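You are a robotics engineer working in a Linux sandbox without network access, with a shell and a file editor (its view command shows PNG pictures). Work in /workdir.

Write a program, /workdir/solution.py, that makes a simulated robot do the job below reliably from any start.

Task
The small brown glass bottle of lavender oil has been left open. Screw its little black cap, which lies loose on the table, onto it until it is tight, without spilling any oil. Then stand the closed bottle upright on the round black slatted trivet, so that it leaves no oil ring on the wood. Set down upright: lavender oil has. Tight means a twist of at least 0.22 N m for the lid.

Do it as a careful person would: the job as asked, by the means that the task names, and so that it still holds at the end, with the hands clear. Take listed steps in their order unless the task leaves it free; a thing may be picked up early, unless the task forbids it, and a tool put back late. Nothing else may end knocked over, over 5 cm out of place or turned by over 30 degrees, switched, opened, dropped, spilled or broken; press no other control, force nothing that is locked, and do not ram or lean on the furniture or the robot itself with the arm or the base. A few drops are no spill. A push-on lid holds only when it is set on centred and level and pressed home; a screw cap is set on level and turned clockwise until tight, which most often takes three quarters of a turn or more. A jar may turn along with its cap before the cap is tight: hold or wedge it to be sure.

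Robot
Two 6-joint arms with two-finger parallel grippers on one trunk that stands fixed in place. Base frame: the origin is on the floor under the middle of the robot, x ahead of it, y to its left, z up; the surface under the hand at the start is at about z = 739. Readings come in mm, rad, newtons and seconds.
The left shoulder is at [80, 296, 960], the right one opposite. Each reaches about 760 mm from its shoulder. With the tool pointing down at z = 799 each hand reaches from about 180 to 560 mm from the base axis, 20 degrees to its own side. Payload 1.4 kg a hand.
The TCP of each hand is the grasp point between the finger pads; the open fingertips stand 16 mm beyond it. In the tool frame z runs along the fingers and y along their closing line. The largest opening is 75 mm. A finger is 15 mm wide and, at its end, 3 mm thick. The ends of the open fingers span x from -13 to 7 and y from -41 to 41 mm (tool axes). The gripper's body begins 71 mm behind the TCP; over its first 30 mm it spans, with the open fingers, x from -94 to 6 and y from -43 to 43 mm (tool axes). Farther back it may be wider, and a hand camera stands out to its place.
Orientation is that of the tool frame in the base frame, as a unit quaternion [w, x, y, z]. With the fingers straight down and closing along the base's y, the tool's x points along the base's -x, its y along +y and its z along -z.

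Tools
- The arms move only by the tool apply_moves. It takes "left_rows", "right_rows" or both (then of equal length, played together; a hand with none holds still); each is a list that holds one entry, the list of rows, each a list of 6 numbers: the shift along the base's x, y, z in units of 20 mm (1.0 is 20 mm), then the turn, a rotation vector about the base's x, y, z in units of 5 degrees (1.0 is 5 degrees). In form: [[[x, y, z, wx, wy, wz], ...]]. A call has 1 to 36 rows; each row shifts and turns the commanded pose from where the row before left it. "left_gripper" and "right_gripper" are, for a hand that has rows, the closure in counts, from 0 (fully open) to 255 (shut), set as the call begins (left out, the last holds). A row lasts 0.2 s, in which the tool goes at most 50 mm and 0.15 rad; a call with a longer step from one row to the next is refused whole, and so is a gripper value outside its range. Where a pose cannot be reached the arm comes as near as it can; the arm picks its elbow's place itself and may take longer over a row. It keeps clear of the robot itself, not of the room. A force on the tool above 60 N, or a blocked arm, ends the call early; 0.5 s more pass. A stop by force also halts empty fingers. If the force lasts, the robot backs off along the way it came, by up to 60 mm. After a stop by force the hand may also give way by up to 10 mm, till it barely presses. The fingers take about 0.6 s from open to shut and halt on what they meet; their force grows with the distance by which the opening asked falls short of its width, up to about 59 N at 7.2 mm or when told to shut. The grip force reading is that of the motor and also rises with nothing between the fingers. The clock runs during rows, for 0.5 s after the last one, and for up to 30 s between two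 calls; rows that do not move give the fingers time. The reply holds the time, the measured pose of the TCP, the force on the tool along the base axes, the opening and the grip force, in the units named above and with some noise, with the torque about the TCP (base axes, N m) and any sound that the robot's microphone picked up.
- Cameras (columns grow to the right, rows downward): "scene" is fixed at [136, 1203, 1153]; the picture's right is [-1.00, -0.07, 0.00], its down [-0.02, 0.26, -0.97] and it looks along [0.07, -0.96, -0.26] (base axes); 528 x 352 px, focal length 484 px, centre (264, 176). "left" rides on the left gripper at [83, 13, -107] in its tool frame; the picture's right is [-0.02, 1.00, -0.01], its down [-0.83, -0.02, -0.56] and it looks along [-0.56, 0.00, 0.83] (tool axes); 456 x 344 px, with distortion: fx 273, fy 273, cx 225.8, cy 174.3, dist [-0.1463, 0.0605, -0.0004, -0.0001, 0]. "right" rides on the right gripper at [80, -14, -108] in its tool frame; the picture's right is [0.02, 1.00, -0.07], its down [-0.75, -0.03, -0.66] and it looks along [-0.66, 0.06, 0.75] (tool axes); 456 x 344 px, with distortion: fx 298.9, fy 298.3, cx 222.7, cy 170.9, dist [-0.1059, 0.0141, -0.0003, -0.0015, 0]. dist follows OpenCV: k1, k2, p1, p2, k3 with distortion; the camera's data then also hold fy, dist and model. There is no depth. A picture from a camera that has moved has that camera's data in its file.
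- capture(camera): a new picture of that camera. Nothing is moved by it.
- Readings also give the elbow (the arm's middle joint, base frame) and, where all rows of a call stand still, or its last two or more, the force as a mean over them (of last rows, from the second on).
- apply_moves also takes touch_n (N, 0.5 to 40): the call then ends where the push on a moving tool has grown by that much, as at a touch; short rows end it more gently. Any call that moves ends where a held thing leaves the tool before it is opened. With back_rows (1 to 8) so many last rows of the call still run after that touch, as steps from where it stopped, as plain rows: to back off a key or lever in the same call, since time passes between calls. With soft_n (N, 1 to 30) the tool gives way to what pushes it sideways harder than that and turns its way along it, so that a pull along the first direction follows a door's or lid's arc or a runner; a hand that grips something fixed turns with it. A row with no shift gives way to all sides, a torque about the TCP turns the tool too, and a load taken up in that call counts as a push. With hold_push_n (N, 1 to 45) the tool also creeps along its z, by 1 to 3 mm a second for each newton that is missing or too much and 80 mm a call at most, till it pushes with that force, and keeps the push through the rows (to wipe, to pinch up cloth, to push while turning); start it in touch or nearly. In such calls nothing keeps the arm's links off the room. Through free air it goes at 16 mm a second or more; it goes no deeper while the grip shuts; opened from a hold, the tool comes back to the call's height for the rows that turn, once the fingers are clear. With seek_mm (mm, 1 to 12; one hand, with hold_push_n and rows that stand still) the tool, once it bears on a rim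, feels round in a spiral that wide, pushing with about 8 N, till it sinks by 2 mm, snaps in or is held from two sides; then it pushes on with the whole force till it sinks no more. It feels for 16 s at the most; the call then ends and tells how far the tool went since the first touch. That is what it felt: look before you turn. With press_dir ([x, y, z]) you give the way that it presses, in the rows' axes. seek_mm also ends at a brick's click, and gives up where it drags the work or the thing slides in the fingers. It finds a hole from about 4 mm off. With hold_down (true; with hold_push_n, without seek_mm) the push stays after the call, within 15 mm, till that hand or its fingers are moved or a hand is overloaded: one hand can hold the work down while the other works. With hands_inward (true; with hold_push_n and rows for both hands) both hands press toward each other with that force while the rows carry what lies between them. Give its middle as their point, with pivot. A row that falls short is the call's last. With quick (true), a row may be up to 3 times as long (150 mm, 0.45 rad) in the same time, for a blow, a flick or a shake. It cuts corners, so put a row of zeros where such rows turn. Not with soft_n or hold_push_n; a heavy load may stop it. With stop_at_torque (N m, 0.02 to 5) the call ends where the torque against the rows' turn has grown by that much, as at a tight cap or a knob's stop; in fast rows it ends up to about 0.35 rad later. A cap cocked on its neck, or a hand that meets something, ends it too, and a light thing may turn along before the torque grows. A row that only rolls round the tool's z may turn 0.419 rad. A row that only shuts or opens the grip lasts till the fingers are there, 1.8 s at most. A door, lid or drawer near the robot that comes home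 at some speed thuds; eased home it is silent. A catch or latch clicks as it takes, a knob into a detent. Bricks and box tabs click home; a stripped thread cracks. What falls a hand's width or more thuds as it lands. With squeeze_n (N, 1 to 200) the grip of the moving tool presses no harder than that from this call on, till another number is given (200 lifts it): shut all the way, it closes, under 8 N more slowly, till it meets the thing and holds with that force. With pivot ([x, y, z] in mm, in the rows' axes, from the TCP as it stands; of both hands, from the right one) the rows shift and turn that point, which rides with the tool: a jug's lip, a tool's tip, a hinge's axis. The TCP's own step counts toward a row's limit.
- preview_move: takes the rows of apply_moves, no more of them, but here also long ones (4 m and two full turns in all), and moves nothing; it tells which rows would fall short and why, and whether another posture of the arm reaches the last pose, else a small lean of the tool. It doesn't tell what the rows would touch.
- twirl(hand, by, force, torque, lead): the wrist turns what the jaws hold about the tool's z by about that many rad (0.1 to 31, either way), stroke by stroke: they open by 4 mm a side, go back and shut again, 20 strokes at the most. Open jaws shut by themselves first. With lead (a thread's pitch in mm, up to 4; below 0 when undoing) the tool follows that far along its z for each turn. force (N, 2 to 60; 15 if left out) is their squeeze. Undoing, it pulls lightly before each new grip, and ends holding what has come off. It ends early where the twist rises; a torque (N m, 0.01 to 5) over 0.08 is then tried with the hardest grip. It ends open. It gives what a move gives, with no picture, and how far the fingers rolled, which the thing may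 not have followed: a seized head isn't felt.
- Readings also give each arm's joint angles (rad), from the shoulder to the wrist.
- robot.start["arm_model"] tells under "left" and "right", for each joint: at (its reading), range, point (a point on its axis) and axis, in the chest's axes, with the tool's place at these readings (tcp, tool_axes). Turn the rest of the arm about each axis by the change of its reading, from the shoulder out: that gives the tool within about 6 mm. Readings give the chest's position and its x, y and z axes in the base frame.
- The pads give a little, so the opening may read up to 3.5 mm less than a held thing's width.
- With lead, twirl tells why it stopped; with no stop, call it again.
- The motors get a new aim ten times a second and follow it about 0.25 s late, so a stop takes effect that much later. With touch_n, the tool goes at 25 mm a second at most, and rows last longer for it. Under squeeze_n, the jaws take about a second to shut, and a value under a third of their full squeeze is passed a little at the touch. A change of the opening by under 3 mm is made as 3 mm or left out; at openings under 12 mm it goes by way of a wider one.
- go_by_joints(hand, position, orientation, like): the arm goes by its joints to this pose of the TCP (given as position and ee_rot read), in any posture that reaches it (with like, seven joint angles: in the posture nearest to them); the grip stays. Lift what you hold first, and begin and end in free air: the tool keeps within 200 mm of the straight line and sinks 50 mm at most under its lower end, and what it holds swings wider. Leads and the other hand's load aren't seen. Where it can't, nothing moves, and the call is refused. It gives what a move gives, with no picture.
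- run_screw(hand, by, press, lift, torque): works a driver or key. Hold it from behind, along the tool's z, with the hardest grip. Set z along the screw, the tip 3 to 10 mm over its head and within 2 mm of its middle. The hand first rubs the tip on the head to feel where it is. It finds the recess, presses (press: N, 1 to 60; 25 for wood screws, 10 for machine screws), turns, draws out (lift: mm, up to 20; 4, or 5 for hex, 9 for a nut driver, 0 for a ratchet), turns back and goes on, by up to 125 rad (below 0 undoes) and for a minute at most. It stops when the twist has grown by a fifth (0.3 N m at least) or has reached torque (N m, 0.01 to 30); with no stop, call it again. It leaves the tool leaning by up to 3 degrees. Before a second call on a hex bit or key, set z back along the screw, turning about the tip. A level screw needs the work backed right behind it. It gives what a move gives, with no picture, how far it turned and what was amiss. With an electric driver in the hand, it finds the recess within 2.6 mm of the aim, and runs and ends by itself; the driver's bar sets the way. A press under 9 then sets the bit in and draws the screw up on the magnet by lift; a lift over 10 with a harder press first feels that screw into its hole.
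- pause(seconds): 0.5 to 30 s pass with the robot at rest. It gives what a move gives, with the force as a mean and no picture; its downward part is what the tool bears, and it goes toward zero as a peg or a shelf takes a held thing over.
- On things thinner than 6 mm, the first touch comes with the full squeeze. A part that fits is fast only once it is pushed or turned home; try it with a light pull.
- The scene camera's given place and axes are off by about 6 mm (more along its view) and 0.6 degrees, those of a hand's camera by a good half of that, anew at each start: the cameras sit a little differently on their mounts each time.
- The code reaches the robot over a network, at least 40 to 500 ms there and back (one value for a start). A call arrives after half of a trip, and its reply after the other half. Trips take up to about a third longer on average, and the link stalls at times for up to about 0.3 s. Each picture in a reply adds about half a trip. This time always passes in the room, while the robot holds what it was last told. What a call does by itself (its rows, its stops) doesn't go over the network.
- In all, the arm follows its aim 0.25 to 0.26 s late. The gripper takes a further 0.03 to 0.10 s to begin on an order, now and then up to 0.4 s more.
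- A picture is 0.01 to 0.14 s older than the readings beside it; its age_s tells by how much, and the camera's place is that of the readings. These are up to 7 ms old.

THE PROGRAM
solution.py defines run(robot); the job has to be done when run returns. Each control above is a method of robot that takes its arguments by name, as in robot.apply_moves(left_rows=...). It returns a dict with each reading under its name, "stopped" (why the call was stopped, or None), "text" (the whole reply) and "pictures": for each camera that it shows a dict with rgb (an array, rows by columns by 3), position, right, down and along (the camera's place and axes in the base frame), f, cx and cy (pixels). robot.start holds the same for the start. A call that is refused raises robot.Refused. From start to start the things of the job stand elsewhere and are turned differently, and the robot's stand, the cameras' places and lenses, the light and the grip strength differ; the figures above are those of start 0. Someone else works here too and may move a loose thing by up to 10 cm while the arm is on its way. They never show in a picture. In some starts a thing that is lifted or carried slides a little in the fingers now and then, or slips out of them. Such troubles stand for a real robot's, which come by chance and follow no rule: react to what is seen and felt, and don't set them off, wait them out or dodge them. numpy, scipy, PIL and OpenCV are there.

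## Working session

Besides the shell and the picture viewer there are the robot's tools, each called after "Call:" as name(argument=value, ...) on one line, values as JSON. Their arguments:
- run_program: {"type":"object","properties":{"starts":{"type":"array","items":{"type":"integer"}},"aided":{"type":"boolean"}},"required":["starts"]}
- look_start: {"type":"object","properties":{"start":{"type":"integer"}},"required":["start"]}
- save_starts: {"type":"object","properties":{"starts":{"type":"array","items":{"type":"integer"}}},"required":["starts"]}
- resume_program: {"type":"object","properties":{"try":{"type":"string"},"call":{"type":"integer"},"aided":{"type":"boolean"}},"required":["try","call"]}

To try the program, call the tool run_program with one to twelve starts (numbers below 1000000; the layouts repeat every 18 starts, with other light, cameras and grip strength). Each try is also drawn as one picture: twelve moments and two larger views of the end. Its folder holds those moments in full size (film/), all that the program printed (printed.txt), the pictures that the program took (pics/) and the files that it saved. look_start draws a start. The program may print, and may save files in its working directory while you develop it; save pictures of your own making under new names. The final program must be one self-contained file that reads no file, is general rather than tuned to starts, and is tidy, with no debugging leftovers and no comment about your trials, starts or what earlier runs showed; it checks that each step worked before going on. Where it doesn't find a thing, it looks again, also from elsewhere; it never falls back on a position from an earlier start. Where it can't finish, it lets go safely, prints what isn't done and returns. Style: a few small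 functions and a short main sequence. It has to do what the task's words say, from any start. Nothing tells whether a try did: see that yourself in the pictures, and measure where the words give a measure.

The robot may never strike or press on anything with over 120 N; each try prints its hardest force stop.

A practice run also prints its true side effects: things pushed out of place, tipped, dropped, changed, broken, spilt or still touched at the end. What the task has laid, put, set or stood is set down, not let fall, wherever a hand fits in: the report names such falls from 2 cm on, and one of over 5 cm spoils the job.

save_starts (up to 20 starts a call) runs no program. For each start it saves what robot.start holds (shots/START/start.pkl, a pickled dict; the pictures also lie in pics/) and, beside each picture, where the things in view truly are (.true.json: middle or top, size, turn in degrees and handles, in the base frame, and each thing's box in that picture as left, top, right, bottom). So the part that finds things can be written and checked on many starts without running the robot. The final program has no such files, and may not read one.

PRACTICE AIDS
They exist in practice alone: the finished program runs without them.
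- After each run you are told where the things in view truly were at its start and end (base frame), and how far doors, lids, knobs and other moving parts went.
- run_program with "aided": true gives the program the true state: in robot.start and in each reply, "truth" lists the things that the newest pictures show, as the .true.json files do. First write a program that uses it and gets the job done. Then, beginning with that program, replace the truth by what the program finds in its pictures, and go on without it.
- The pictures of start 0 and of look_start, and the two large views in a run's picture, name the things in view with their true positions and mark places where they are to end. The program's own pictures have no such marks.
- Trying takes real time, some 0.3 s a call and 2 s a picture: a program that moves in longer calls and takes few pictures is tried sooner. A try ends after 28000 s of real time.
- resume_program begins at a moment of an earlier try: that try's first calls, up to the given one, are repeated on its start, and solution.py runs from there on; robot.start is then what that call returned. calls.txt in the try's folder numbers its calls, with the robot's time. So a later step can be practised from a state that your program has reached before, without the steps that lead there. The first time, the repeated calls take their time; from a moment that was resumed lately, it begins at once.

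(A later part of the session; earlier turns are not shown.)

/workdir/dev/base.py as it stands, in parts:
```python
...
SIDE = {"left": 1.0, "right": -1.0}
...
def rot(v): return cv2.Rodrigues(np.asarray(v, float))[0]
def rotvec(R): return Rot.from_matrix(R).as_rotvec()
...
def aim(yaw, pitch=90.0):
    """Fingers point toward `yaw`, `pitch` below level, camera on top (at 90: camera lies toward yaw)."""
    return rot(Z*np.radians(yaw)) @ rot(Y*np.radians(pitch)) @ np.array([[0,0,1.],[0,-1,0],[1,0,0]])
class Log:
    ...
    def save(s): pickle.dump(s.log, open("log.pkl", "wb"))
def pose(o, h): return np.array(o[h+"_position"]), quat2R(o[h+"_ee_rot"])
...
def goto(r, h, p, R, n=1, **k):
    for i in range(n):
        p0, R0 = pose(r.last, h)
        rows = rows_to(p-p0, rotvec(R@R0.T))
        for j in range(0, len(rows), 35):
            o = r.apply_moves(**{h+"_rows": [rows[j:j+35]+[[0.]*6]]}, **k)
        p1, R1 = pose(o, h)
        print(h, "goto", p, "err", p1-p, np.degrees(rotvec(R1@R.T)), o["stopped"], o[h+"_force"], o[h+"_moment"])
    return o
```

```bash
cd /workdir && cat >> dev/base.py <<'EOF'
T0 = np.array([[0,0,1.],[0,1,0],[-1,0,0]])
LO = np.array([-2.5,-1.536,0.035-np.pi/2,-1.536,-1.536,-2.059]); HI = np.array([2.5,2.059,3.054-np.pi/2,1.536,1.536,2.059])
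def angles(o, h):
    q = o[h+"_joint angles"]; s = SIDE[h]
    return np.array([-s*q[0], q[1], q[3]-np.pi/2, q[4], s*(q[5]-np.pi/2), -s*q[6]])
LINKS = np.array([[20,0,0],[0,0,264],[245,0,60],[74,0,0],[0,0,0],[166.4,0,-44.]])
AXES = [Z,Y,Y,Y,Z,X]
def chain(h, a):
    p = np.array([60, 300*SIDE[h], 960.]); R = np.eye(3); P=[]; A=[]
    for ax, l, q in zip(AXES, LINKS, a):
        P.append(p); A.append(R@ax); R = R@rot(ax*q); p = p+R@l
    return p, R@T0, np.array(P), np.array(A)
def ik(h, p, R):
    w = p-166.4*R[:,2]-44*R[:,0]-[60,300*SIDE[h],960]
    a1 = np.arctan2(w[1], w[0]); M = rot(-Z*a1)@R@T0.T
    a5 = np.arcsin(np.clip(M[1,0],-1,1)); phi = np.arctan2(-M[2,0], M[0,0]); a6 = np.arctan2(-M[1,2], M[1,1])
    r = np.hypot(w[0], w[1])-20-74*np.cos(phi); z = w[2]+74*np.sin(phi); d = np.hypot(r, z); f = np.hypot(245,60)
    c = (d*d-264**2-f*f)/(2*264*f)
    if abs(c) > 1: return None
    b = np.arccos(c); a2 = np.arctan2(r, z)-np.arctan2(f*np.sin(b), 264+f*np.cos(b)); a3 = b-np.arctan2(245,60)
    return np.array([a1,a2,a3,phi-a2-a3,a5,a6])
def margin(h,p,R):
    a = ik(h,p,R)
    return -9 if a is None else min((a-LO).min(), (HI-a).min())
def truth(o, name):
    for t in o.get("truth", []) if isinstance(o.get("truth"), list) else o.get("truth", {}).get("things", []):
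        if t["name"] == name and "centre" in t: return t
EOF
python3 - <<'EOF'
import sys; sys.path.insert(0,'/workdir/dev')
from base import *
for st in (0,5):
  s=pickle.load(open(f'/workdir/shots/{st}/start.pkl','rb'))
  for h in SIDE:
    a=angles(s,h); p,R=pose(s,h); print(chain(h,a)[0]-p, np.degrees(ik(h,p,R)-a))
for h,p,y,t in [('left',(330,0,950),270,55),('left',(330,0,950),240,55),('left',(250,0,950),220,55),('left',(330,0,1050),240,55),('left',(330,0,1050),250,55),('left',(380,-50,785),250,42),('left',(380,-50,785),230,42),('left',(380,-50,785),270,42),('left',(330,50,950),45,55)]:
    a=ik(h,np.array(p,float),aim(y,t)); print(h,p,y,t,None if a is None else np.degrees(a),margin(h,np.array(p,float),aim(y,t)))
EOF
cat > dev/e1.py <<'EOF'
def run(robot):
    r = Log(robot)
    try:
        print({k:v for k,v in robot.start.items() if k=="truth"}.__repr__()[:200])
        o = goto(r, "right", np.array([300,-330,1000.]), aim(180), 1)
        print(o["text"], list(o), list(o["pictures"]))
        rng = np.random.default_rng(1)
        n = 0
        while n < 16:
            yaw = rng.uniform(150, 260); pit = rng.uniform(45, 90); R = aim(yaw, pit)
            look = R@np.array([-0.45,0,0.89]); tgt = np.array([275,10,745.])+rng.normal(size=3)*[20,20,0]
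            p = tgt-look*rng.uniform(300,380)-R@np.array([83,10,-107.])
            if margin("left", p, R) < 0.05 or p[2] < 915 or p[0] < 250: continue
            n += 1
            goto(r, "left", p, R, 2 if n < 5 else 1)
            o = r.capture(camera="left")
            if n == 1: print(o["text"], list(o))
    finally:
        r.save()
EOF
cat dev/base.py dev/e1.py > solution.py
```

```text
[ 0.28 -0.12  0.03] [ 0.06  0.02  0.    0.08 -0.06 -0.05]
[-0.17 -0.22 -0.53] [ 0.04  0.03 -0.16  0.15  0.02  0.04]
[ 0.16 -0.11 -0.33] [ 0.   -0.08  0.02  0.02  0.    0.  ]
[-0.03  0.18  0.  ] [-0.    0.08 -0.08  0.1  -0.04 -0.06]
left (330, 0, 950) 270 55 [ -31.97    8.11   26.77   34.77  -29.12 -127.3 ] -0.16288138253588968
left (330, 0, 950) 240 55 [-29.    26.99   0.57  63.14 -34.99 -88.78] 0.43407614715594445
left (250, 0, 950) 220 55 [-36.55  24.69   4.19  70.38 -33.91 -73.72] 0.30765352143000313
left (330, 0, 1050) 240 55 [-29.    25.91 -20.72  85.51 -34.99 -88.78] 0.043552760405630275
left (330, 0, 1050) 250 55 [ -29.26   18.     -9.6    75.17  -34.48 -101.25] 0.22411077510859
left (380, -50, 785) 250 42 [ -28.97   54.2     4.4    21.58  -47.23 -103.27] 0.25659187846520926
left (380, -50, 785) 230 42 [-29.08  70.28 -29.89  61.49 -46.86 -73.92] 0.46271674106397964
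left (380, -50, 785) 270 42 [ -31.6    45.77   27.14  -13.11  -39.27 -132.6 ] -0.2553163849353375
left (330, 50, 950) 45 55 [-62.7   30.72  -4.72  76.01  33.12  68.71] 0.20934827729225924
```

Call:
run_program(starts=[2], aided=true)

```text
start 2: the program ran to its end; ended at 50 s after 37 calls; force stops 0; side effects: none; picture: runs/004_start2/film.png
truly, at the start (base frame, mm): lavender oil bottle middle [338.0, -101.0, 784.0], turned -12.0 degrees; trivet top [250.0, 135.0, 763.0], turned 146.0 degrees; trivet middle [250.0, 135.0, 754.0], turned 146.0 degrees; wooden spoon middle [531.0, -345.0, 906.0], turned -148.0 degrees; small cooking pot middle [488.0, -350.0, 856.0], turned 88.0 degrees; lid middle [218.0, -104.0, 753.0], turned 140.0 degrees; double hot plate cord middle [531.0, -115.0, 753.0]; double hot plate plug middle [576.0, 1.0, 796.0], turned -2.0 degrees; double hot plate middle [501.0, -493.0, 777.0], turned 95.0 degrees; jar lid middle [564.0, 353.0, 865.0], turned 51.0 degrees
truly, at the end (base frame, mm): lavender oil bottle middle [338.0, -101.0, 784.0], turned -12.0 degrees; trivet middle [250.0, 135.0, 754.0], turned 146.0 degrees; lid middle [218.0, -104.0, 753.0], turned 140.0 degrees; wooden spoon middle [531.0, -345.0, 906.0], turned -148.0 degrees; small cooking pot middle [488.0, -350.0, 856.0], turned 88.0 degrees; double hot plate plug middle [576.0, 1.0, 796.0], turned -2.0 degrees; double hot plate cord middle [531.0, -115.0, 753.0]; double hot plate middle [501.0, -493.0, 777.0], turned 95.0 degrees; wooden spoon middle [544.0, -610.0, 906.0], turned -154.0 degrees; wide cooking pot middle [515.0, -635.0, 856.0], turned 88.0 degrees; jar lid middle [564.0, 353.0, 865.0], turned 51.0 degrees;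 jam jar middle [564.0, 353.0, 805.0], turned 51.0 degrees
", 'chest position', 'chest axes', 'truth', 'pictures'] []
left goto [303.11  32.85 954.29] err [-0.31  0.15 -2.89] [ 0.63  0.31 -0.47] None [3.4, -1.9, 0.5] [0.06, 0.01, 0.0]
left goto [303.11  32.85 954.29] err [ 0.89  1.05 -0.29] [-0.05  0.13  0.23] None [3.6, -2.2, 1.3] [0.08, -0.04, 0.04]
taken ['stopped', 'text', 'taken', 'truth', 'pictures']
left goto [307.53  32.09 984.93] err [-0.03  0.51 -0.93] [-0.44  0.28 -0.05] None [4.5, -1.8, -0.7] [0.01, 0.01, -0.07]
left goto [307.53  32.09 984.93] err [ 0.17  0.51 -1.13] [0.14 0.17 0.28] None [2.1, 0.6, -0.6] [-0.02, -0.03, -0.04]
left goto [253.63 -17.52 924.72] err [-0.63  1.52  6.78] [-0.47 -0.66 -0.6 ] None [-2.3, 3.6, 0.1] [-0.01, 0.05, -0.06]
left goto [253.63 -17.52 924.72] err [ 0.07 -0.98 -0.72] [ 0.12 -0.03  0.03] None [-2.3, 3.8, -1.0] [-0.01, -0.01, -0.03]
left goto [333.51  58.8  922.85] err [-1.01 -1.4  -0.45] [ 0.23 -0.61  0.08] None [-4.7, -0.6, 0.7] [0.06, -0.03, -0.02]
left goto [333.51  58.8  922.85] err [-0.41 -0.7   0.05] [ 0.31 -0.03  0.04] None [0.8, -0.7, 0.2] [0.08, 0.02, 0.01]
left goto [329.38  44.77 937.19] err [1.52 1.03 2.11] [-0.6   0.67  0.66] None [-5.7, 2.1, 0.0] [-0.02, -0.01, 0.02]
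left goto [294.54  23.8  928.59] err [ 0.06 -0.4  -5.69] [ 0.36  0.99 -0.49] None [3.2, -0.3, 1.0] [0.02, 0.04, -0.03]
left goto [292.41  47.71 967.08] err [-0.61  0.79 -1.88] [ 0.78 -0.3  -0.02] None [2.6, -1.7, 0.2] [0.09, 0.01, -0.03]
left goto [329.59  38.88 937.38] err [-0.99 -0.28  6.32] [-0.44 -0.55  0.25] None [-5.3, -0.1, -0.8] [0.05, -0.04, -0.01]
left goto [268.29  -9.97 923.28] err [ 1.01  0.27 -4.58] [0.09 1.39 0.25] None [3.4, -2.8, 0.6] [-0.01, 0.05, -0.03]
left goto [279.16  11.87 942.52] err [-0.06 -0.57  1.78] [ 0.7  -0.32 -0.37] None [2.0, -1.2, -0.4] [0.07, 0.0, -0.01]
left goto [300.14  29.03 950.43] err [-1.54  0.07  1.07] [-0.29 -0.48  0.65] None [-3.3, 1.0, 0.4] [0.01, -0.04, -0.02]
left goto [272.57   2.82 966.55] err [ 1.93  0.28 -4.45] [-0.4   0.95 -0.27] None [5.4, -1.7, -0.1] [-0.03, 0.01, -0.06]
left goto [308.61  23.17 923.06] err [-0.31 -1.27  5.04] [ 0.27 -0.79  0.13] None [-4.3, 1.4, 0.3] [0.03, -0.03, 0.01]
left goto [280.36  17.02 965.63] err [1.44 0.88 1.37] [-0.52  0.36  0.43] None [-4.2, 3.2, -1.5] [-0.06, 0.01, 0.03]
left goto [291.88  -6.47 925.55] err [ 0.72 -0.73 -5.55] [ 0.6   0.94 -0.72] None [4.6, -2.2, 0.1] [-0.03, 0.02, -0.04]
left goto [294.17  23.6  916.49] err [-2.27 -1.   -0.49] [ 0.91 -0.8  -0.14] None [2.0, -2.1, 0.0] [0.03, -0.01, -0.01]
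```

```bash
cd /workdir && ls runs/004_start2 runs/004_start2/pics | head -30; head -c 1500 runs/004_start2/printed.txt; cat > dev/show.py <<'EOF'
import sys,pickle,numpy as np,cv2
def pics(run):
    L=pickle.load(open(f'/workdir/runs/{run}/log.pkl','rb'))
    return [(i,c,p) for i,(n,k,o) in enumerate(L) for c,p in o.get('pictures',{}).items()]
def sheet(ims,cols=4,name='a',scale=1.0,labels=None):
    h=max(i.shape[0] for i in ims);w=max(i.shape[1] for i in ims)
    rows=(len(ims)+cols-1)//cols
    m=np.zeros((rows*h,cols*w,3),np.uint8)
    for k,i in enumerate(ims):
        if i.ndim==2: i=np.dstack([i]*3)
        m[k//cols*h:k//cols*h+i.shape[0],k%cols*w:k%cols*w+i.shape[1]]=i
        if labels: cv2.putText(m,str(labels[k]),(k%cols*w+3,k//cols*h+16),0,0.55,(0,255,255),2)
    if scale!=1: m=cv2.resize(m,None,fx=scale,fy=scale,interpolation=cv2.INTER_AREA if scale<1 else cv2.INTER_CUBIC)
    cv2.imwrite(f'/workdir/v/{name}.png',m[:,:,::-1])
if __name__=='__main__':
    P=pics(sys.argv[1]); sl=eval('np.s_['+(sys.argv[2] if len(sys.argv)>2 else ':')+']')
    P=P[sl] if isinstance(sl,slice) else [P[i] for i in sl]
    sheet([p['rgb'] for i,c,p in P],cols=int(sys.argv[4]) if len(sys.argv)>4 else 4,scale=float(sys.argv[3]) if len(sys.argv)>3 else 0.7,labels=[f'{i}{c[0]}' for i,c,p in P])
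EOF
python3 dev/show.py 004_start2 3:15
```

```text
runs/004_start2:
calls.txt
film
film.png
log.pkl
pics
printed.txt
solution.py

runs/004_start2/pics:
000_left.json
000_left.png
000_right.json
000_right.png
000_scene.json
000_scene.png
005_left.json
005_left.png
008_left.json
008_left.png
012_left.json
012_left.png
016_left.json
016_left.png
018_left.json
018_left.png
021_left.json
021_left.png
023_left.json
023_left.png
{'truth': [{'name': 'lavender oil bottle', 'centre': [338.0, -101.0, 784.0], 'size': [32.0, 32.0, 80.0], 'yaw': -12.0, 'tilt': 0, 'foot_top_z': [744.0, 824.0]}, {'name': 'trivet', 'top': [250.0, 135.0
right goto [ 300. -330. 1000.] err [4.9 1.2 0.6] [-0.23 -0.34 -0.23] None [3.9, 0.1, 2.8] [-0.05, -0.05, -0.04]
time: 2.1
left_position: [268.5, 55.0, 981.1]
left_ee_rot: [0.004, 0.002, 1.0, -0.002]
left_force: [0.1, 0.4, 0.4]
left_moment: [0.01, 0.04, 0.01]
left_opening: 75.1
left_finger_force: 0.1
left_joint angles: [0.771, 0.298, 0.0, 1.477, 1.358, 1.574, 0.77]
left_elbow: [129.9, 232.1, 1212.0]
right_position: [304.9, -328.8, 1000.6]
right_ee_rot: [0.003, 0.002, 1.0, -0.002]
right_force: [3.9, 0.1, 2.8]
right_moment: [-0.05, -0.05, -0.04]
right_opening: 75.1
right_finger_force: 0.0
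right_joint angles: [-0.098, 0.066, 0.0, 1.674, 1.396, 1.574, -0.094]
right_elbow: [97.0, -304.1, 1222.9]
right joints allow a turn about the tool's z of: [2.269, -2.094]
chest position: [0.0, 0.1, 960.0]
chest axes: [[1.0, 0.0, 0.0], [0.0, 1.0, 0.0], [0.0, 0.0, 1.0]] ['stopped', 'text', 'time', 'left_position', 'left_ee_rot', 'left_force', 'left_moment', 'left_opening', 'left_finger_force', 'left_joint angles', 'left_elbow', 'right_position', 'right_ee_rot', 'right_force', 'right_moment', 'right_opening', 'right_finger_force', 'right_joint angles', 'right_elbow', "right joints allow a turn about the tool's z of", 'chest position', 'chest axes', 'truth', 'pictures'] []
left goto [303.11  32.85 954
```

View /workdir/v/a.png

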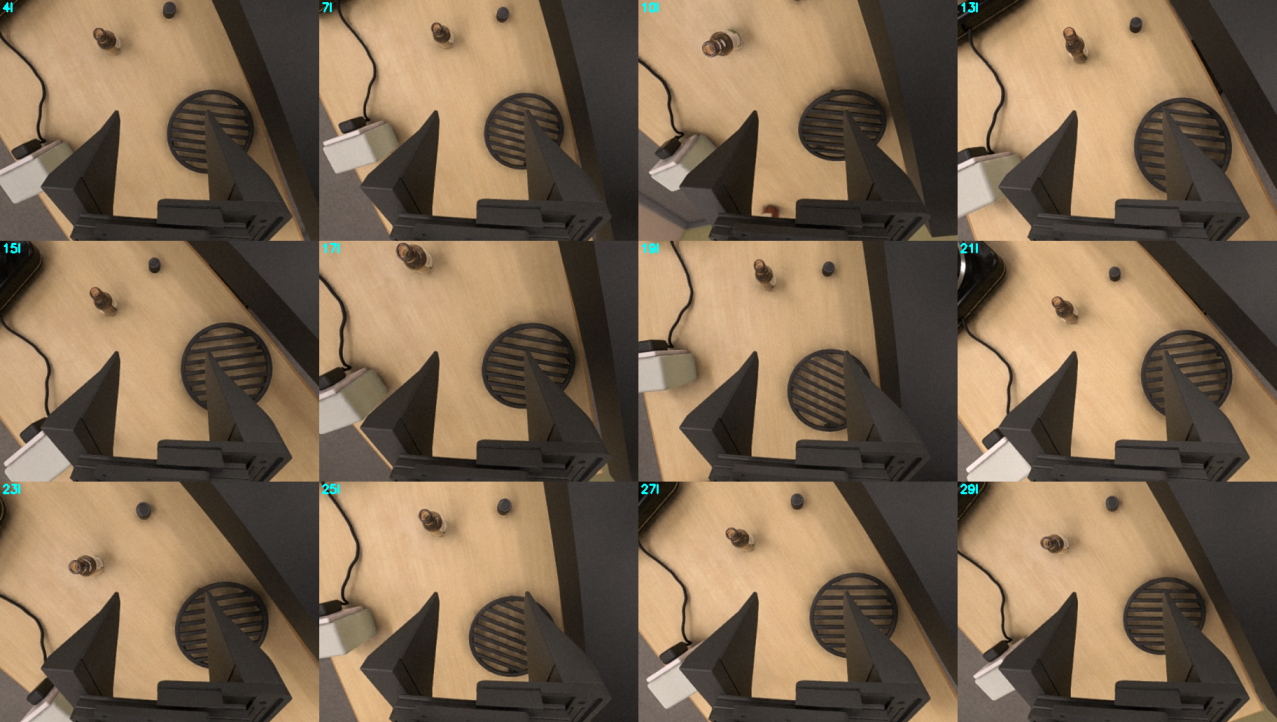

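```bash
cd /workdir && cat > dev/camtrue.py <<'EOF'
import sys; sys.path.insert(0,'/workdir/dev')
from base import *
from show import *
from scipy.optimize import least_squares
def camR(p): return np.array([p['right'],p['down'],p['along']]).T
def proj(p,P,c=None,R=None):
    c=p['position'] if c is None else c; R=camR(p) if R is None else R
    q=(np.asarray(P,float)-c)@R; x=q[...,0]/q[...,2]; y=q[...,1]/q[...,2]
    k1,k2,p1,p2,k3=p.get('dist',[0]*5); r=x*x+y*y; g=1+k1*r+k2*r*r+k3*r**3
    return np.stack([p['f']*(x*g+2*p1*x*y+p2*(r+2*x*x))+p['cx'],p.get('fy',p['f'])*(y*g+p1*(r+2*y*y)+2*p2*x*y)+p['cy']],-1)
def lathe(c,prof,n=48):
    a=np.linspace(0,2*np.pi,n,endpoint=False)
    return np.array([[c[0]+r*np.cos(t),c[1]+r*np.sin(t),c[2]+z] for r,z in prof for t in a])
def model(t):
    c=np.array(t['centre'])-[0,0,t['size'][2]/2]
    if t['name']=='lid': return lathe(c,[(12,0),(12,17),(11,18)])
    if t['name']=='trivet': return lathe(c,[(t['size'][0]/2,t['size'][2]-1),(t['size'][0]/2,t['size'][2]-6)],120)
    if t['name']=='lavender oil bottle': return lathe(c,[(14.5,0),(16,2),(16,50),(9,62),(8.5,80)])
if __name__=='__main__':
    L=pickle.load(open(f'/workdir/runs/{sys.argv[1]}/log.pkl','rb'))
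    ims=[]
    for n,k,o in L:
        if 'left_position' in o: last=o
        if n!='capture': continue
        h=k['camera']; p=o['pictures'][h]
        T=[t for t in o['truth'] if t['name'] in('lid','trivet','lavender oil bottle') and 'centre' in t]
        if not ims: print(T)
        im=p['rgb'].copy()
        for t in T:
            for u in proj(p,model(t)): cv2.circle(im,(int(u[0]),int(u[1])),0,(0,255,0))
        ims.append(im)
    sheet(ims[:6],3)
EOF
python3 dev/camtrue.py 004_start2
```

```text
[{'name': 'lavender oil bottle', 'centre': [338.0, -101.0, 784.0], 'size': [32.0, 32.0, 80.0], 'yaw': -12.0, 'tilt': 0, 'foot_top_z': [744.0, 824.0]}, {'name': 'trivet', 'centre': [250.0, 135.0, 754.0], 'size': [170.0, 170.0, 19.0], 'yaw': 146.0, 'tilt': 0, 'foot_top_z': [744.0, 763.0]}, {'name': 'lid', 'centre': [218.0, -104.0, 753.0], 'size': [24.0, 24.0, 18.0], 'yaw': 140.0, 'tilt': 0, 'foot_top_z': [744.0, 762.0]}]
```

View /workdir/v/a.png

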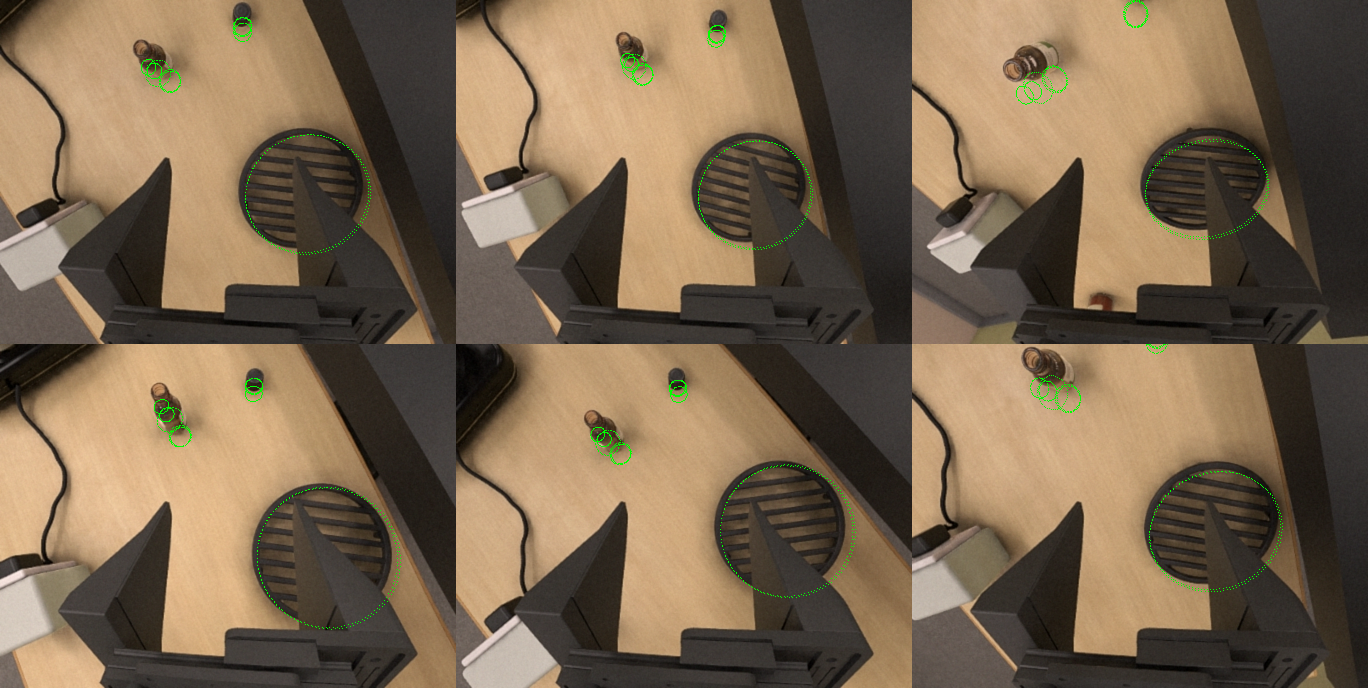

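```bash
cd /workdir && cat > dev/edgefit.py <<'EOF'
from camtrue import *
from scipy.ndimage import map_coordinates, gaussian_filter
def outline(p,t,c,R):
    """3d points on the silhouette + 2d normals"""
    if t['name']=='beam':
        P=np.array([[BEAM[0],y,BEAM[1]] for y in np.arange(-300,300,10.)]); P2=P+[1,0,0]
        u=proj(p,P,c,R); d=proj(p,P+[0,1,0],c,R)-u; n=d[:,::-1]*[1,-1]; n/=np.linalg.norm(n,axis=1)[:,None]
        n*=np.sign(((proj(p,P2,c,R)-u)*n).sum(1))[:,None]; q=(P-c)@R; k=q[:,2]>0.6*np.linalg.norm(q,axis=1); return P[k],n[k]
    P=model(t); u=proj(p,P,c,R)
    idx=cv2.convexHull(u.astype(np.float32),returnPoints=False)[:,0]
    a=P[idx];b=P[np.roll(idx,-1)];ua=u[idx];ub=u[np.roll(idx,-1)]
    d=ub-ua;l=np.linalg.norm(d,axis=1);n=d[:,::-1]*[1,-1]/l[:,None]
    n*=np.sign(((ua-u.mean(0))*n).sum(1))[:,None]
    keep=np.linalg.norm(a-b,axis=1)<20
    if t['name'][0:3]=='lav': keep&=(a[:,2]>t['centre'][2])
    return ((a+b)/2)[keep],n[keep]
def samp(g,u): return map_coordinates(g,[u[...,1]-.5,u[...,0]-.5],order=1,mode='nearest')
BEAM=[160,793.]
def fit(p,T,mask=None):
    g=gaussian_filter(p['rgb'].astype(float)@[.5,.4,.1],0.6)
    c0=p['position'];R0=camR(p)
    def get(c,R):
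        o=[outline(p,t,c,R) for t in T]
        return np.vstack([a for a,b in o]),np.vstack([b for a,b in o]),np.concatenate([[i]*len(a) for i,(a,b) in enumerate(o)])
    P,n,lab=get(c0,R0); gb=gaussian_filter(g,2)
    best=(-1e9,None)
    for w in np.radians(np.mgrid[-6:6.1:.5,-6:6.1:.5,-4:4.1:1].reshape(3,-1).T):
        u=proj(p,P,c0,R0@rot(w)); s=(samp(gb,u+3*n)-samp(gb,u-3*n)).sum()
        if s>best[0]: best=(s,w)
    x=np.r_[0,0,0,best[1]]
    for rad in (6,4,3,2,2):
        c=c0+x[:3];R=R0@rot(x[3:]); P,n,lab=get(c,R); u=proj(p,P,c,R)
        s=np.arange(-rad,rad+.01,.1); uu=u[:,None]+s[None,:,None]*n[:,None]
        e=samp(g,uu+n[:,None]*.8)-samp(g,uu-n[:,None]*.8); k=e.argmax(1)
        ok=(e.max(1)>15)&(k>0)&(k<len(s)-1)&(u[:,0]>3)&(u[:,1]>3)&(u[:,0]<452)&(u[:,1]<340)
        if mask is not None: ok&=samp(mask,u)<.5
        m=(u+s[k][:,None]*n)[ok];P=P[ok];n=n[ok];lab=lab[ok]
        f=lambda x: np.r_[((proj(p,P,c0+x[:3],R0@rot(x[3:]))-m)*n).sum(1),x[:3]/30]
        r=least_squares(f,x,loss='soft_l1',f_scale=.5,x_scale=[1,1,1,.003,.003,.003]);x=r.x
    return c0+x[:3],R0@rot(x[3:]),(P,m,n,lab),r.fun.std()
if __name__=='__main__':
    L=pickle.load(open(f'/workdir/runs/{sys.argv[1]}/log.pkl','rb'))
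    ims=[];out=[]
    masks={}
    for h in SIDE:
        A=[o['pictures'][h]['rgb'].max(2) for n,k,o in L if h in o['pictures']]
        masks[h]=cv2.dilate((np.max(A,0)<110).astype(np.uint8),np.ones((9,9))).astype(float)
    for n,k,o in L:
        if 'left_position' in o: last=o
        if n!='capture' or k['camera']=='scene': continue
        h=k['camera']; p=o['pictures'][h]
        T=[t for t in o['truth'] if t['name'] in('lid','trivet','lavender oil bottle') and 'centre' in t]
        c,R,obs,sd=fit(p,T,masks[h])
        dR=R@camR(p).T; tp,tR=pose(last,h); tt=c+dR@(tp-p['position'])
        print(h,np.degrees(angles(last,h)).round(),'dc',(c-p['position']).round(1),'dtcp',(tt-tp).round(1),'rot',np.degrees(rotvec(dR)).round(1),'tool',np.degrees(tR.T@rotvec(dR)).round(1),round(sd,2),np.bincount(obs[3]))
        im=p['rgb'].copy()
        for u in obs[1]: cv2.circle(im,(int(u[0]),int(u[1])),0,(0,255,0))
        ims.append(im); out.append((h,last,p,c,R,obs))
    sheet(ims[:6],3); pickle.dump(out,open(f'/workdir/runs/{sys.argv[1]}/fit.pkl','wb'))
EOF
cd dev && python3 edgefit.py 004_start2
```

```text
left [-29.  17.  10.  63. -27. -90.] dc [ 11.   -6.6 -10.9] dtcp [  5.5   2.9 -10. ] rot [3.6 1.9 2.4] tool [-2.  -2.3 -3.7] 0.41 [25 99 40]
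left [-29.  12.   8.  66. -26. -99.] dc [ 12.4  -1.9 -10.6] dtcp [ 6.5  6.3 -9.7] rot [3.1 1.9 2.8] tool [-1.4 -2.2 -3.8] 0.4 [26 99 50]
left [ -50.   17.    8.   63.   -5. -111.] dc [16.2  6.9 -3.3] dtcp [11.6 13.  -1.6] rot [ 1.5 -0.   4. ] tool [-0.4 -1.3 -4. ] 0.55 [18  1 88]
left [-19.  28.  10.  61. -41. -77.] dc [13.1 -7.8 -8.2] dtcp [ 6.4  0.3 -8.7] rot [3.3 2.9 1.7] tool [-1.9 -1.5 -4. ] 0.44 [26 93 50]
left [-23.  35.  -7.  77. -35. -65.] dc [14.  -6.9 -7.7] dtcp [ 8.1  2.  -8.1] rot [3.5 2.4 2. ] tool [-2.1 -0.9 -4.2] 0.42 [26 97 50]
left [ -36.   16.   14.   58.  -17. -101.] dc [11.6 15.1  1.5] dtcp [ 7.1 16.   0.9] rot [-0.2  1.   2.8] tool [-0.   0.6 -2.9] 0.63 [ 20 100]
left [ -26.    2.   28.   50.  -32. -109.] dc [ 14.   -4.2 -11.7] dtcp [  6.6   3.5 -11.4] rot [3.  2.8 2.4] tool [-1.5 -2.5 -3.8] 0.45 [24 82 50]
left [-24.  35.  -7.  77. -37. -65.] dc [12.  -8.5 -7.4] dtcp [ 6.4  0.4 -7.9] rot [3.6 2.4 1.7] tool [-2.2 -1.  -3.9] 0.41 [26 94 50]
left [-39.  25.   5.  63. -23. -85.] dc [ 12.   -4.5 -11. ] dtcp [ 8.2  5.7 -9.9] rot [3.8 1.1 2.7] tool [-2.1 -1.9 -3.8] 0.48 [26 48 85]
left [ -36.    7.   24.   48.  -24. -114.] dc [ 10.9  -2.4 -12.5] dtcp [  5.8   6.  -11.3] rot [3.2 1.6 2.6] tool [-0.9 -2.7 -3.4] 0.47 [26 74 50]
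left [-30.  20.   7.  66. -29. -83.] dc [11.3 -6.4 -9.2] dtcp [ 6.4  2.8 -8.8] rot [3.5 1.8 2.3] tool [-1.9 -1.8 -3.7] 0.44 [26 97 50]
left [-38.  17.   5.  67. -22. -93.] dc [ 10.5  -3.2 -11.1] dtcp [ 6.8  6.4 -9.7] rot [3.5 0.9 2.8] tool [-1.5 -2.3 -3.7] 0.42 [28 96 50]
left [-29.  28.   2.  66. -31. -76.] dc [12.1 -7.2 -9. ] dtcp [ 7.   2.2 -9. ] rot [3.6 2.  2.1] tool [-2.1 -1.4 -3.8] 0.45 [26 95 50]
left [-36.  30. -13.  83. -23. -63.] dc [10.9 -7.3 -8.1] dtcp [ 8.1  3.1 -7.9] rot [3.7 1.  2.6] tool [-2.3 -1.  -3.9] 0.43 [26 97 50]
left [-39.  30.  -5.  69. -18. -80.] dc [ 13.7  -5.  -11.5] dtcp [  9.8   5.7 -10.2] rot [3.8 1.  2.8] tool [-2.5 -1.6 -3.8] 0.4 [26 29 98]
left [-31.  15.  23.  47. -29. -99.] dc [ 13.2  -4.8 -11.6] dtcp [  6.7   4.2 -11.1] rot [3.5 2.4 2.3] tool [-1.9 -2.3 -3.8] 0.52 [27 79 50]
```

```bash
cd /workdir && cat > dev/jfit.py <<'EOF'
from camtrue import *
D=[d for d in pickle.load(open(f'/workdir/runs/{sys.argv[1]}/fit.pkl','rb')) if len(set(d[5][3]))==3 and np.bincount(d[5][3]).min()>10]
def res(x,D,show=False):
    out=[]
    for h,last,p,c,R,(P,m,n,lab) in D:
        tp,tR=pose(last,h); a=ik(h,tp,tR)
        cl=tR.T@(p['position']-tp); Rl=tR.T@camR(p)
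        p2,R2,_,_=chain(h,a+np.radians(x[:6]))
        e=((proj(p,P,p2+R2@(cl+x[6:9]),R2@rot(np.radians(x[9:12]))@Rl)-m)*n).sum(1)
        out.append(e)
        if show: print(round(e.std(),2),cl, end=' ')
    return np.r_[np.concatenate(out),x[:6]/3,x[6:9]/3,x[9:12]/.3]
for h in SIDE:
    d=[x for x in D if x[0]==h]
    if not d: continue
    r=least_squares(res,np.zeros(12),args=(d,),loss='soft_l1',f_scale=1.);print(h,r.x);res(r.x,d,True)
EOF
cd dev && python3 jfit.py 004_start2
```

```text
left [ 1.61 -1.96  1.14  1.03  0.06 -2.17 -0.66 -8.77 17.23 -1.77 -2.04  0.1 ]
0.83 [  86.79   10.84 -110.13] 0.6 [  86.8    10.75 -110.32] 0.58 [  86.84   10.62 -109.87] 0.91 [  86.64   10.67 -110.33] 0.45 [  86.78   10.72 -110.55] 0.63 [  86.34   10.91 -110.56] 1.02 [  86.38   10.69 -109.97] 0.52 [  86.4    11.02 -110.33] 0.61 [  86.8    10.94 -110.13] 0.65 [  86.75   10.78 -110.3 ] 0.53 [  87.06   11.   -110.36] 0.53 [  86.53   10.73 -110.93] 0.68 [  86.97   10.86 -110.43] 0.97 [  86.77   11.08 -110.43] 
```

```bash
cd /workdir && cat > dev/vis0.py <<'EOF'
from scipy.optimize import least_squares
from scipy.ndimage import map_coordinates, gaussian_filter
def camR(p): return np.array([p['right'],p['down'],p['along']]).T
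def proj(p,P,c=None,R=None):
    c=p['position'] if c is None else c; R=camR(p) if R is None else R
    q=(np.asarray(P,float)-c)@R; x=q[...,0]/q[...,2]; y=q[...,1]/q[...,2]
    k1,k2,p1,p2,k3=p.get('dist',[0]*5); r=x*x+y*y; g=1+k1*r+k2*r*r+k3*r**3
    return np.stack([p['f']*(x*g+2*p1*x*y+p2*(r+2*x*x))+p['cx'],p.get('fy',p['f'])*(y*g+p1*(r+2*y*y)+2*p2*x*y)+p['cy']],-1)
def ray(p,u):
    K=np.array([[p['f'],0,p['cx']],[0,p.get('fy',p['f']),p['cy']],[0,0,1]])
    x=cv2.undistortPoints(np.array(u,float).reshape(-1,1,2),K,np.array(p.get('dist',[0]*5),float)).reshape(-1,2)
    d=np.c_[x,np.ones(len(x))]@camR(p).T
    return (d/np.linalg.norm(d,axis=1)[:,None]).reshape(np.shape(u)[:-1]+(3,))
def lathe(c,prof,n=48):
    a=np.linspace(0,2*np.pi,n,endpoint=False)
    return np.array([[c[0]+r*np.cos(t),c[1]+r*np.sin(t),c[2]+z] for r,z in prof for t in a])
CAP=lathe([0,0,0],[(12,0),(12,17),(11,18)])
BOT=lathe([0,0,0],[(14.5,0),(16,2),(16,50),(9,62),(8.5,80)])
def boxfit(o,h,name):
    t=truth(o,name); p=o['pictures'][h]; M=CAP if name=='lid' else BOT
    c=np.array(t['centre'])-[0,0,t['size'][2]/2]
    def f(x):
        u=proj(p,M+x); return np.r_[np.r_[u.min(0),u.max(0)]-t['box'],(x-c)/30]
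    return least_squares(f,c).x
def samp(g,u): return map_coordinates(g,[u[...,1]-.5,u[...,0]-.5],order=1,mode='nearest')
def capfit(p,x):
    g=gaussian_filter(p['rgb'].astype(float)@[.5,.4,.1],0.6)
    for rad in (6,3,2):
        u=proj(p,CAP+x); idx=cv2.convexHull(u.astype(np.float32),returnPoints=False)[:,0]; j=np.roll(idx,-1)
        d=u[j]-u[idx]; n=d[:,::-1]*[1,-1]/np.linalg.norm(d,axis=1)[:,None]; n*=np.sign(((u[idx]-u.mean(0))*n).sum(1))[:,None]
        P=(CAP[idx]+CAP[j])/2; u=proj(p,P+x); s=np.arange(-rad,rad+.01,.1); uu=u[:,None]+s[None,:,None]*n[:,None]
        e=samp(g,uu+n[:,None]*.8)-samp(g,uu-n[:,None]*.8); m=u+s[e.argmax(1)][:,None]*n; ok=e.max(1)>15
        x=least_squares(lambda x:((proj(p,P+x)-m)*n).sum(1)[ok],x,loss='soft_l1',f_scale=.5).x
    return x
EOF
cat > dev/e2.py <<'EOF'
def pick(r,h,yaw):
    c=np.array(truth(r.capture(camera="scene"),"lid")["centre"])-[0,0,9]; true=c.copy(); R=aim(yaw)
    goto(r,h,c+[20,0,190],R)
    for H in (110,60,40):
        goto(r,h,c+[0,0,H],R,2)
        o=r.capture(camera=h); c=capfit(o["pictures"][h],boxfit(o,h,"lid")); print("cap",c-true)
    goto(r,h,c+[0,0,20]+R[:,0]*2,R,2)
    r.capture(camera=h); r.capture(camera="scene")
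    o=r.apply_moves(**{h+"_rows":[[[0]*6]],h+"_gripper":255}); print(o[h+"_opening"],o[h+"_finger_force"])
    r.capture(camera=h)
    p=pose(o,h)[0]
    goto(r,h,p+[20,0,150],R); return p,R
def tour(r,h):
    rng=np.random.default_rng(2); n=0; s=SIDE[h]
    while n<26:
        p=rng.uniform([290,-60,830],[450,250,1000])*[1,s,1]
        if h=="right": p[1]=rng.uniform(-120,130)
        R=rot(rng.normal(size=3)*[.4,.4,0])@aim(rng.uniform(70,290))
        p0,R0=pose(r.last,h); w=rotvec(R@R0.T)
        pts=np.array([[-100,40,-45],[-100,-40,-45],[100,0,-110],[0,0,16]])
        ok=True
        for t in np.linspace(0.1,1,10):
            Rt=rot(w*t)@R0; pt=p0+(p-p0)*t; q=pts@Rt.T+pt
            ok&=margin(h,pt,Rt)>0.03 and q[:,2].min()>850 and q[:,1].min()>-190 and q[:,0].min()>180
        if not ok: continue
        n+=1
        goto(r,h,p,R); o=r.capture(camera=h); print(truth(o,"lid"))
def run(robot):
    r = Log(robot)
    try:
        for h,o,yaw in (("right","left",235),("left","right",125)):
            goto(r,o,np.array([280,380*SIDE[o],990.]),aim(180))
            p,R=pick(r,h,yaw); tour(r,h)
            goto(r,h,p+[30,0,180],aim(180)); goto(r,h,p+[0,0,100],R); goto(r,h,p+[0,0,2],R,2)
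            r.apply_moves(**{h+"_rows":[[[0]*6]],h+"_gripper":0}); goto(r,h,p+[20,0,200],R)
    finally:
        r.save()
EOF
sed -i 's/^        print(h, "goto"/        if o["stopped"] or np.abs(p1-p).max()>9: print(h, "goto"/' dev/base.py
cat dev/base.py dev/vis0.py dev/e2.py | sed 's/; print(truth(o,"lid"))//' > solution.py
```

```text
(no output)
```

Call:
run_program(starts=[3,21,39], aided=true)

```text
start 3: the program crashed; ended at 8 s after 6 calls; force stops 0; side effects: none; picture: runs/005_start3/film.png
truly, at the start (base frame, mm): lavender oil bottle middle [392.0, -47.0, 776.0], turned -150.0 degrees; trivet top [301.0, 231.0, 754.0], turned -135.0 degrees; trivet middle [301.0, 231.0, 745.0], turned -135.0 degrees; lid middle [251.0, -67.0, 745.0], turned 63.0 degrees; double hot plate plug middle [588.0, 77.0, 789.0], turned 7.0 degrees; jar lid middle [516.0, 508.0, 857.0], turned 44.0 degrees; wooden spoon middle [598.0, -272.0, 899.0], turned -139.0 degrees; double hot plate cord middle [562.0, -44.0, 746.0]; small cooking pot middle [555.0, -283.0, 848.0], turned 97.0 degrees; jam jar middle [516.0, 508.0, 798.0], turned 44.0 degrees; screw cap middle [295.0, -558.0, 1019.0], turned 17.0 degrees
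truly, at the end (base frame, mm): lavender oil bottle middle [392.0, -47.0, 776.0], turned -150.0 degrees; trivet top [301.0, 231.0, 754.0], turned -135.0 degrees; lid middle [251.0, -67.0, 745.0], turned 63.0 degrees; trivet middle [301.0, 231.0, 745.0], turned -135.0 degrees; jar lid middle [516.0, 508.0, 857.0], turned 44.0 degrees; double hot plate cord middle [562.0, -44.0, 746.0]; jam jar middle [516.0, 508.0, 798.0], turned 44.0 degrees; small cooking pot middle [555.0, -283.0, 848.0], turned 97.0 degrees; double hot plate plug middle [588.0, 77.0, 789.0], turned 7.0 degrees; wooden spoon middle [598.0, -272.0, 899.0], turned -139.0 degrees; plant oils leaflet middle [22.0, -430.0, 737.0], its own corners [[116.0, -533.0, 737.0], [136.0, -349.0, 736.0], [-73.0, -327.0, 737.0], [-93.0, -510.0, 737.0]], 100% lying open
Traceback (most recent call last):
  File "solution.py", line 129, in run
    p,R=pick(r,h,yaw); tour(r,h)
        ~~~~^^^^^^^^^
  File "solution.py", line 102, in pick
    o=r.capture(camera=h); c=capfit(o["pictures"][h],boxfit(o,h,"lid")); print("cap",c-true)
                                                     ~~~~~~^^^^^^^^^^^
  File "solution.py", line 86, in boxfit
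    return least_squares(f,c).x
           ~~~~~~~~~~~~~^^^^^
  File "solution.py", line 85, in f
    u=proj(p,M+x); return np.r_[np.r_[u.min(0),u.max(0)]-t['box'],(x-c)/30]
                                                         ~^^^^^^^
KeyError: 'box'

start 21: the program crashed; ended at 8 s after 6 calls; force stops 0; side effects: none; picture: runs/005_start21/film.png
truly, at the start (base frame, mm): lavender oil bottle middle [392.0, -47.0, 776.0], turned -150.0 degrees; trivet top [301.0, 231.0, 754.0], turned -135.0 degrees; lid middle [251.0, -67.0, 745.0], turned 63.0 degrees; trivet middle [301.0, 231.0, 745.0], turned -135.0 degrees; wooden spoon middle [598.0, -272.0, 899.0], turned -139.0 degrees; small cooking pot middle [555.0, -283.0, 848.0], turned 97.0 degrees; double hot plate plug middle [588.0, 77.0, 789.0], turned 7.0 degrees; double hot plate cord middle [562.0, -44.0, 746.0]
truly, at the end (base frame, mm): lavender oil bottle middle [392.0, -47.0, 776.0], turned -150.0 degrees; trivet top [301.0, 231.0, 754.0], turned -135.0 degrees; lid middle [251.0, -67.0, 745.0], turned 63.0 degrees; trivet middle [301.0, 231.0, 745.0], turned -135.0 degrees; double hot plate cord middle [562.0, -44.0, 746.0]; small cooking pot middle [555.0, -283.0, 848.0], turned 97.0 degrees; double hot plate plug middle [588.0, 77.0, 789.0], turned 7.0 degrees; plant oils leaflet middle [22.0, -430.0, 737.0], its own corners [[116.0, -533.0, 737.0], [136.0, -349.0, 736.0], [-73.0, -327.0, 737.0], [-93.0, -510.0, 737.0]], 100% lying open
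Traceback (most recent call last):
  File "solution.py", line 129, in run
    p,R=pick(r,h,yaw); tour(r,h)
        ~~~~^^^^^^^^^
  File "solution.py", line 102, in pick
    o=r.capture(camera=h); c=capfit(o["pictures"][h],boxfit(o,h,"lid")); print("cap",c-true)
                                                     ~~~~~~^^^^^^^^^^^
  File "solution.py", line 86, in boxfit
    return least_squares(f,c).x
           ~~~~~~~~~~~~~^^^^^
  File "solution.py", line 85, in f
    u=proj(p,M+x); return np.r_[np.r_[u.min(0),u.max(0)]-t['box'],(x-c)/30]
                                                         ~^^^^^^^
KeyError: 'box'

start 39: the program crashed; ended at 8 s after 6 calls; force stops 0; side effects: none; picture: runs/005_start39/film.png
truly, at the start (base frame, mm): lavender oil bottle middle [392.0, -47.0, 776.0], turned -150.0 degrees; trivet top [301.0, 231.0, 754.0], turned -135.0 degrees; lid middle [251.0, -67.0, 745.0], turned 63.0 degrees; trivet middle [301.0, 231.0, 745.0], turned -135.0 degrees; wooden spoon middle [598.0, -272.0, 899.0], turned -139.0 degrees; small cooking pot middle [555.0, -283.0, 848.0], turned 97.0 degrees; double hot plate cord middle [562.0, -44.0, 746.0]; double hot plate plug middle [588.0, 77.0, 789.0], turned 7.0 degrees; screw cap middle [295.0, -558.0, 1019.0], turned 17.0 degrees; glass water bottle middle [295.0, -558.0, 881.0], turned 17.0 degrees; double hot plate middle [591.0, -422.0, 769.0], turned 104.0 degrees
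truly, at the end (base frame, mm): lavender oil bottle middle [392.0, -47.0, 776.0], turned -150.0 degrees; trivet top [301.0, 231.0, 754.0], turned -135.0 degrees; lid middle [251.0, -67.0, 745.0], turned 63.0 degrees; trivet middle [301.0, 231.0, 745.0], turned -135.0 degrees; double hot plate cord middle [562.0, -44.0, 746.0]; jam jar middle [516.0, 508.0, 798.0], turned 44.0 degrees; small cooking pot middle [555.0, -283.0, 848.0], turned 97.0 degrees; double hot plate plug middle [588.0, 77.0, 789.0], turned 7.0 degrees; wooden spoon middle [598.0, -272.0, 899.0], turned -139.0 degrees
Traceback (most recent call last):
  File "solution.py", line 129, in run
    p,R=pick(r,h,yaw); tour(r,h)
        ~~~~^^^^^^^^^
  File "solution.py", line 102, in pick
    o=r.capture(camera=h); c=capfit(o["pictures"][h],boxfit(o,h,"lid")); print("cap",c-true)
                                                     ~~~~~~^^^^^^^^^^^
  File "solution.py", line 86, in boxfit
    return least_squares(f,c).x
           ~~~~~~~~~~~~~^^^^^
  File "solution.py", line 85, in f
    u=proj(p,M+x); return np.r_[np.r_[u.min(0),u.max(0)]-t['box'],(x-c)/30]
                                                         ~^^^^^^^
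KeyError: 'box'
```

```bash
cd /workdir && cat >> dev/vis0.py <<'EOF'
def blobfit(p,c):
    g=np.log(p['rgb'].astype(float)@[.5,.4,.1]+20); d=np.linalg.norm(c+[0,0,9]-p['position']); r=p['f']*13/d
    k=int(r*1.6)+1; yy,xx=np.mgrid[-k:k+1,-k:k+1]; rr=np.hypot(xx,yy); a=np.arctan2(yy,xx)
    inner=(rr<r*.75).astype(float); gi=cv2.filter2D(g,-1,inner/inner.sum()); S=[]
    for t in np.arange(6)*np.pi/3:
        m=((rr>r*1.2)&(rr<r*1.5)&(np.cos(a-t)>.87)).astype(float); S.append(cv2.filter2D(g,-1,m/m.sum())-gi)
    S=np.min(S,0)+np.mean(S,0); u=proj(p,c+[0,0,9]); yy,xx=np.indices(g.shape); S[np.hypot(xx-u[0],yy-u[1])>45]=-9
    v,u=np.unravel_index(S.argmax(),S.shape)
    return p['position']+ray(p,[u+.5,v+.5])*d-[0,0,9]
EOF
cat >> dev/base.py <<'EOF'
import traceback
def run(robot):
    r = Log(robot)
    try: main(r)
    except Exception: print(traceback.format_exc()[-700:])
    r.save()
EOF
python3 - <<'EOF'
s=open('/workdir/dev/e2.py').read()
s=s.replace('boxfit(o,h,"lid")','blobfit(o["pictures"][h],c)').replace('; print(truth(o,"lid"))','')
s=s.replace('def run(robot):\n    r = Log(robot)\n    try:','def main(r):\n    if 1:').replace('    finally:\n        r.save()\n','')
open('/workdir/dev/e2.py','w').write(s)
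EOF
cat dev/base.py dev/vis0.py dev/e2.py > solution.py
```

```text
(no output)
```

Call:
run_program(starts=[21], aided=true)

```text
start 21: the program ran to its end; ended at 214 s after 154 calls; force stops 0; side effects: none; picture: runs/006_start21/film.png
truly, at the start (base frame, mm): lavender oil bottle middle [392.0, -47.0, 776.0], turned -150.0 degrees; trivet top [301.0, 231.0, 754.0], turned -135.0 degrees; lid middle [251.0, -67.0, 745.0], turned 63.0 degrees; trivet middle [301.0, 231.0, 745.0], turned -135.0 degrees; wooden spoon middle [598.0, -272.0, 899.0], turned -139.0 degrees; small cooking pot middle [555.0, -283.0, 848.0], turned 97.0 degrees; double hot plate plug middle [588.0, 77.0, 789.0], turned 7.0 degrees; double hot plate cord middle [562.0, -44.0, 746.0]
truly, at the end (base frame, mm): lavender oil bottle middle [392.0, -47.0, 776.0], turned -150.0 degrees; trivet top [301.0, 231.0, 754.0], turned -135.0 degrees; lid middle [261.0, -71.0, 745.0], turned 47.0 degrees; glass water bottle middle [295.0, -558.0, 881.0], turned 17.0 degrees; wooden spoon middle [598.0, -272.0, 899.0], turned -139.0 degrees; small cooking pot middle [555.0, -283.0, 848.0], turned 97.0 degrees; double hot plate cord middle [562.0, -44.0, 746.0]; spray button middle [455.0, -633.0, 828.0], slid to -0.0 (shut 0.0, open 5.0); trivet middle [301.0, 231.0, 745.0], turned -135.0 degrees; plant oils leaflet middle [22.0, -430.0, 737.0], its own corners [[116.0, -533.0, 737.0], [136.0, -349.0, 736.0], [-73.0, -327.0, 737.0], [-93.0, -510.0, 737.0]], 100% lying open; double hot plate plug middle [588.0, 77.0, 789.0], turned 7.0 degrees; spray bottle middle [455.0, -633.0, 778.0], turned 45.0 degrees; double hot plate middle [591.0, -422.0, 769.0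], turned 104.0 degrees; wooden spoon middle [651.0, -532.0, 899.0], turned -145.0 degrees; glass jar middle [381.0, -709.0, 802.0], turned 46.0 degrees; wide cooking pot middle [626.0, -561.0, 848.0], turned 97.0 degrees
truly, parts that move: spray button slides from 0 (shut) to 5 (open) mm: -0 at the start, -0 to -0 on the way, -0 at the end
cap [  9.24  29.14 -14.94]
cap [  0.3   26.2  -12.01]
cap [-0.13 23.85 -9.4 ]
17.4 57.1
right goto [276.1 -43.4 903.1] err [ -9.9  -7.7 -21.6] [-1.88  2.38  0.08] None [0.4, 1.0, -1.6] [0.02, -0.04, -0.05]
right goto [425.33  11.98 926.83] err [ 1.47  0.02 10.97] [ 0.77 -0.31 -0.68] None [-3.5, -2.6, -1.7] [-0.05, -0.07, -0.02]
right goto [276.1 -43.4 953.1] err [  1.7  -2.1 -10.1] [-1.17 -0.74  0.28] None [-1.6, -1.3, -1.7] [0.09, 0.03, -0.02]
cap [ 3.76 -7.08 -1.76]
left goto [258.76 -83.08 794.24] err [ 1.44 -4.22 11.46] [-1.5  -0.9   0.08] None [-0.6, 0.2, 1.8] [-0.03, 0.04, -0.01]
cap [ 3.4  -6.02  1.5 ]
cap [ 3.42 -5.67  2.64]
22.5 57.2
left goto [372.68  56.44 998.05] err [ 0.92  3.76 -9.85] [ 1.07  1.55 -0.  ] None [0.3, -0.2, -1.4] [0.07, -0.01, 0.03]
left goto [441.97 207.81 871.67] err [ 0.03 -6.11 11.33] [-1.21 -1.6  -1.69] None [-11.0, 2.4, -1.8] [-0.05, -0.06, 0.01]
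left goto [277.3 -79.6 957.6] err [ -4.2   3.4 -24.5] [-0.16 -0.3  -0.03] None [-3.9, 6.5, -1.0] [-0.03, -0.05, 0.05]
```

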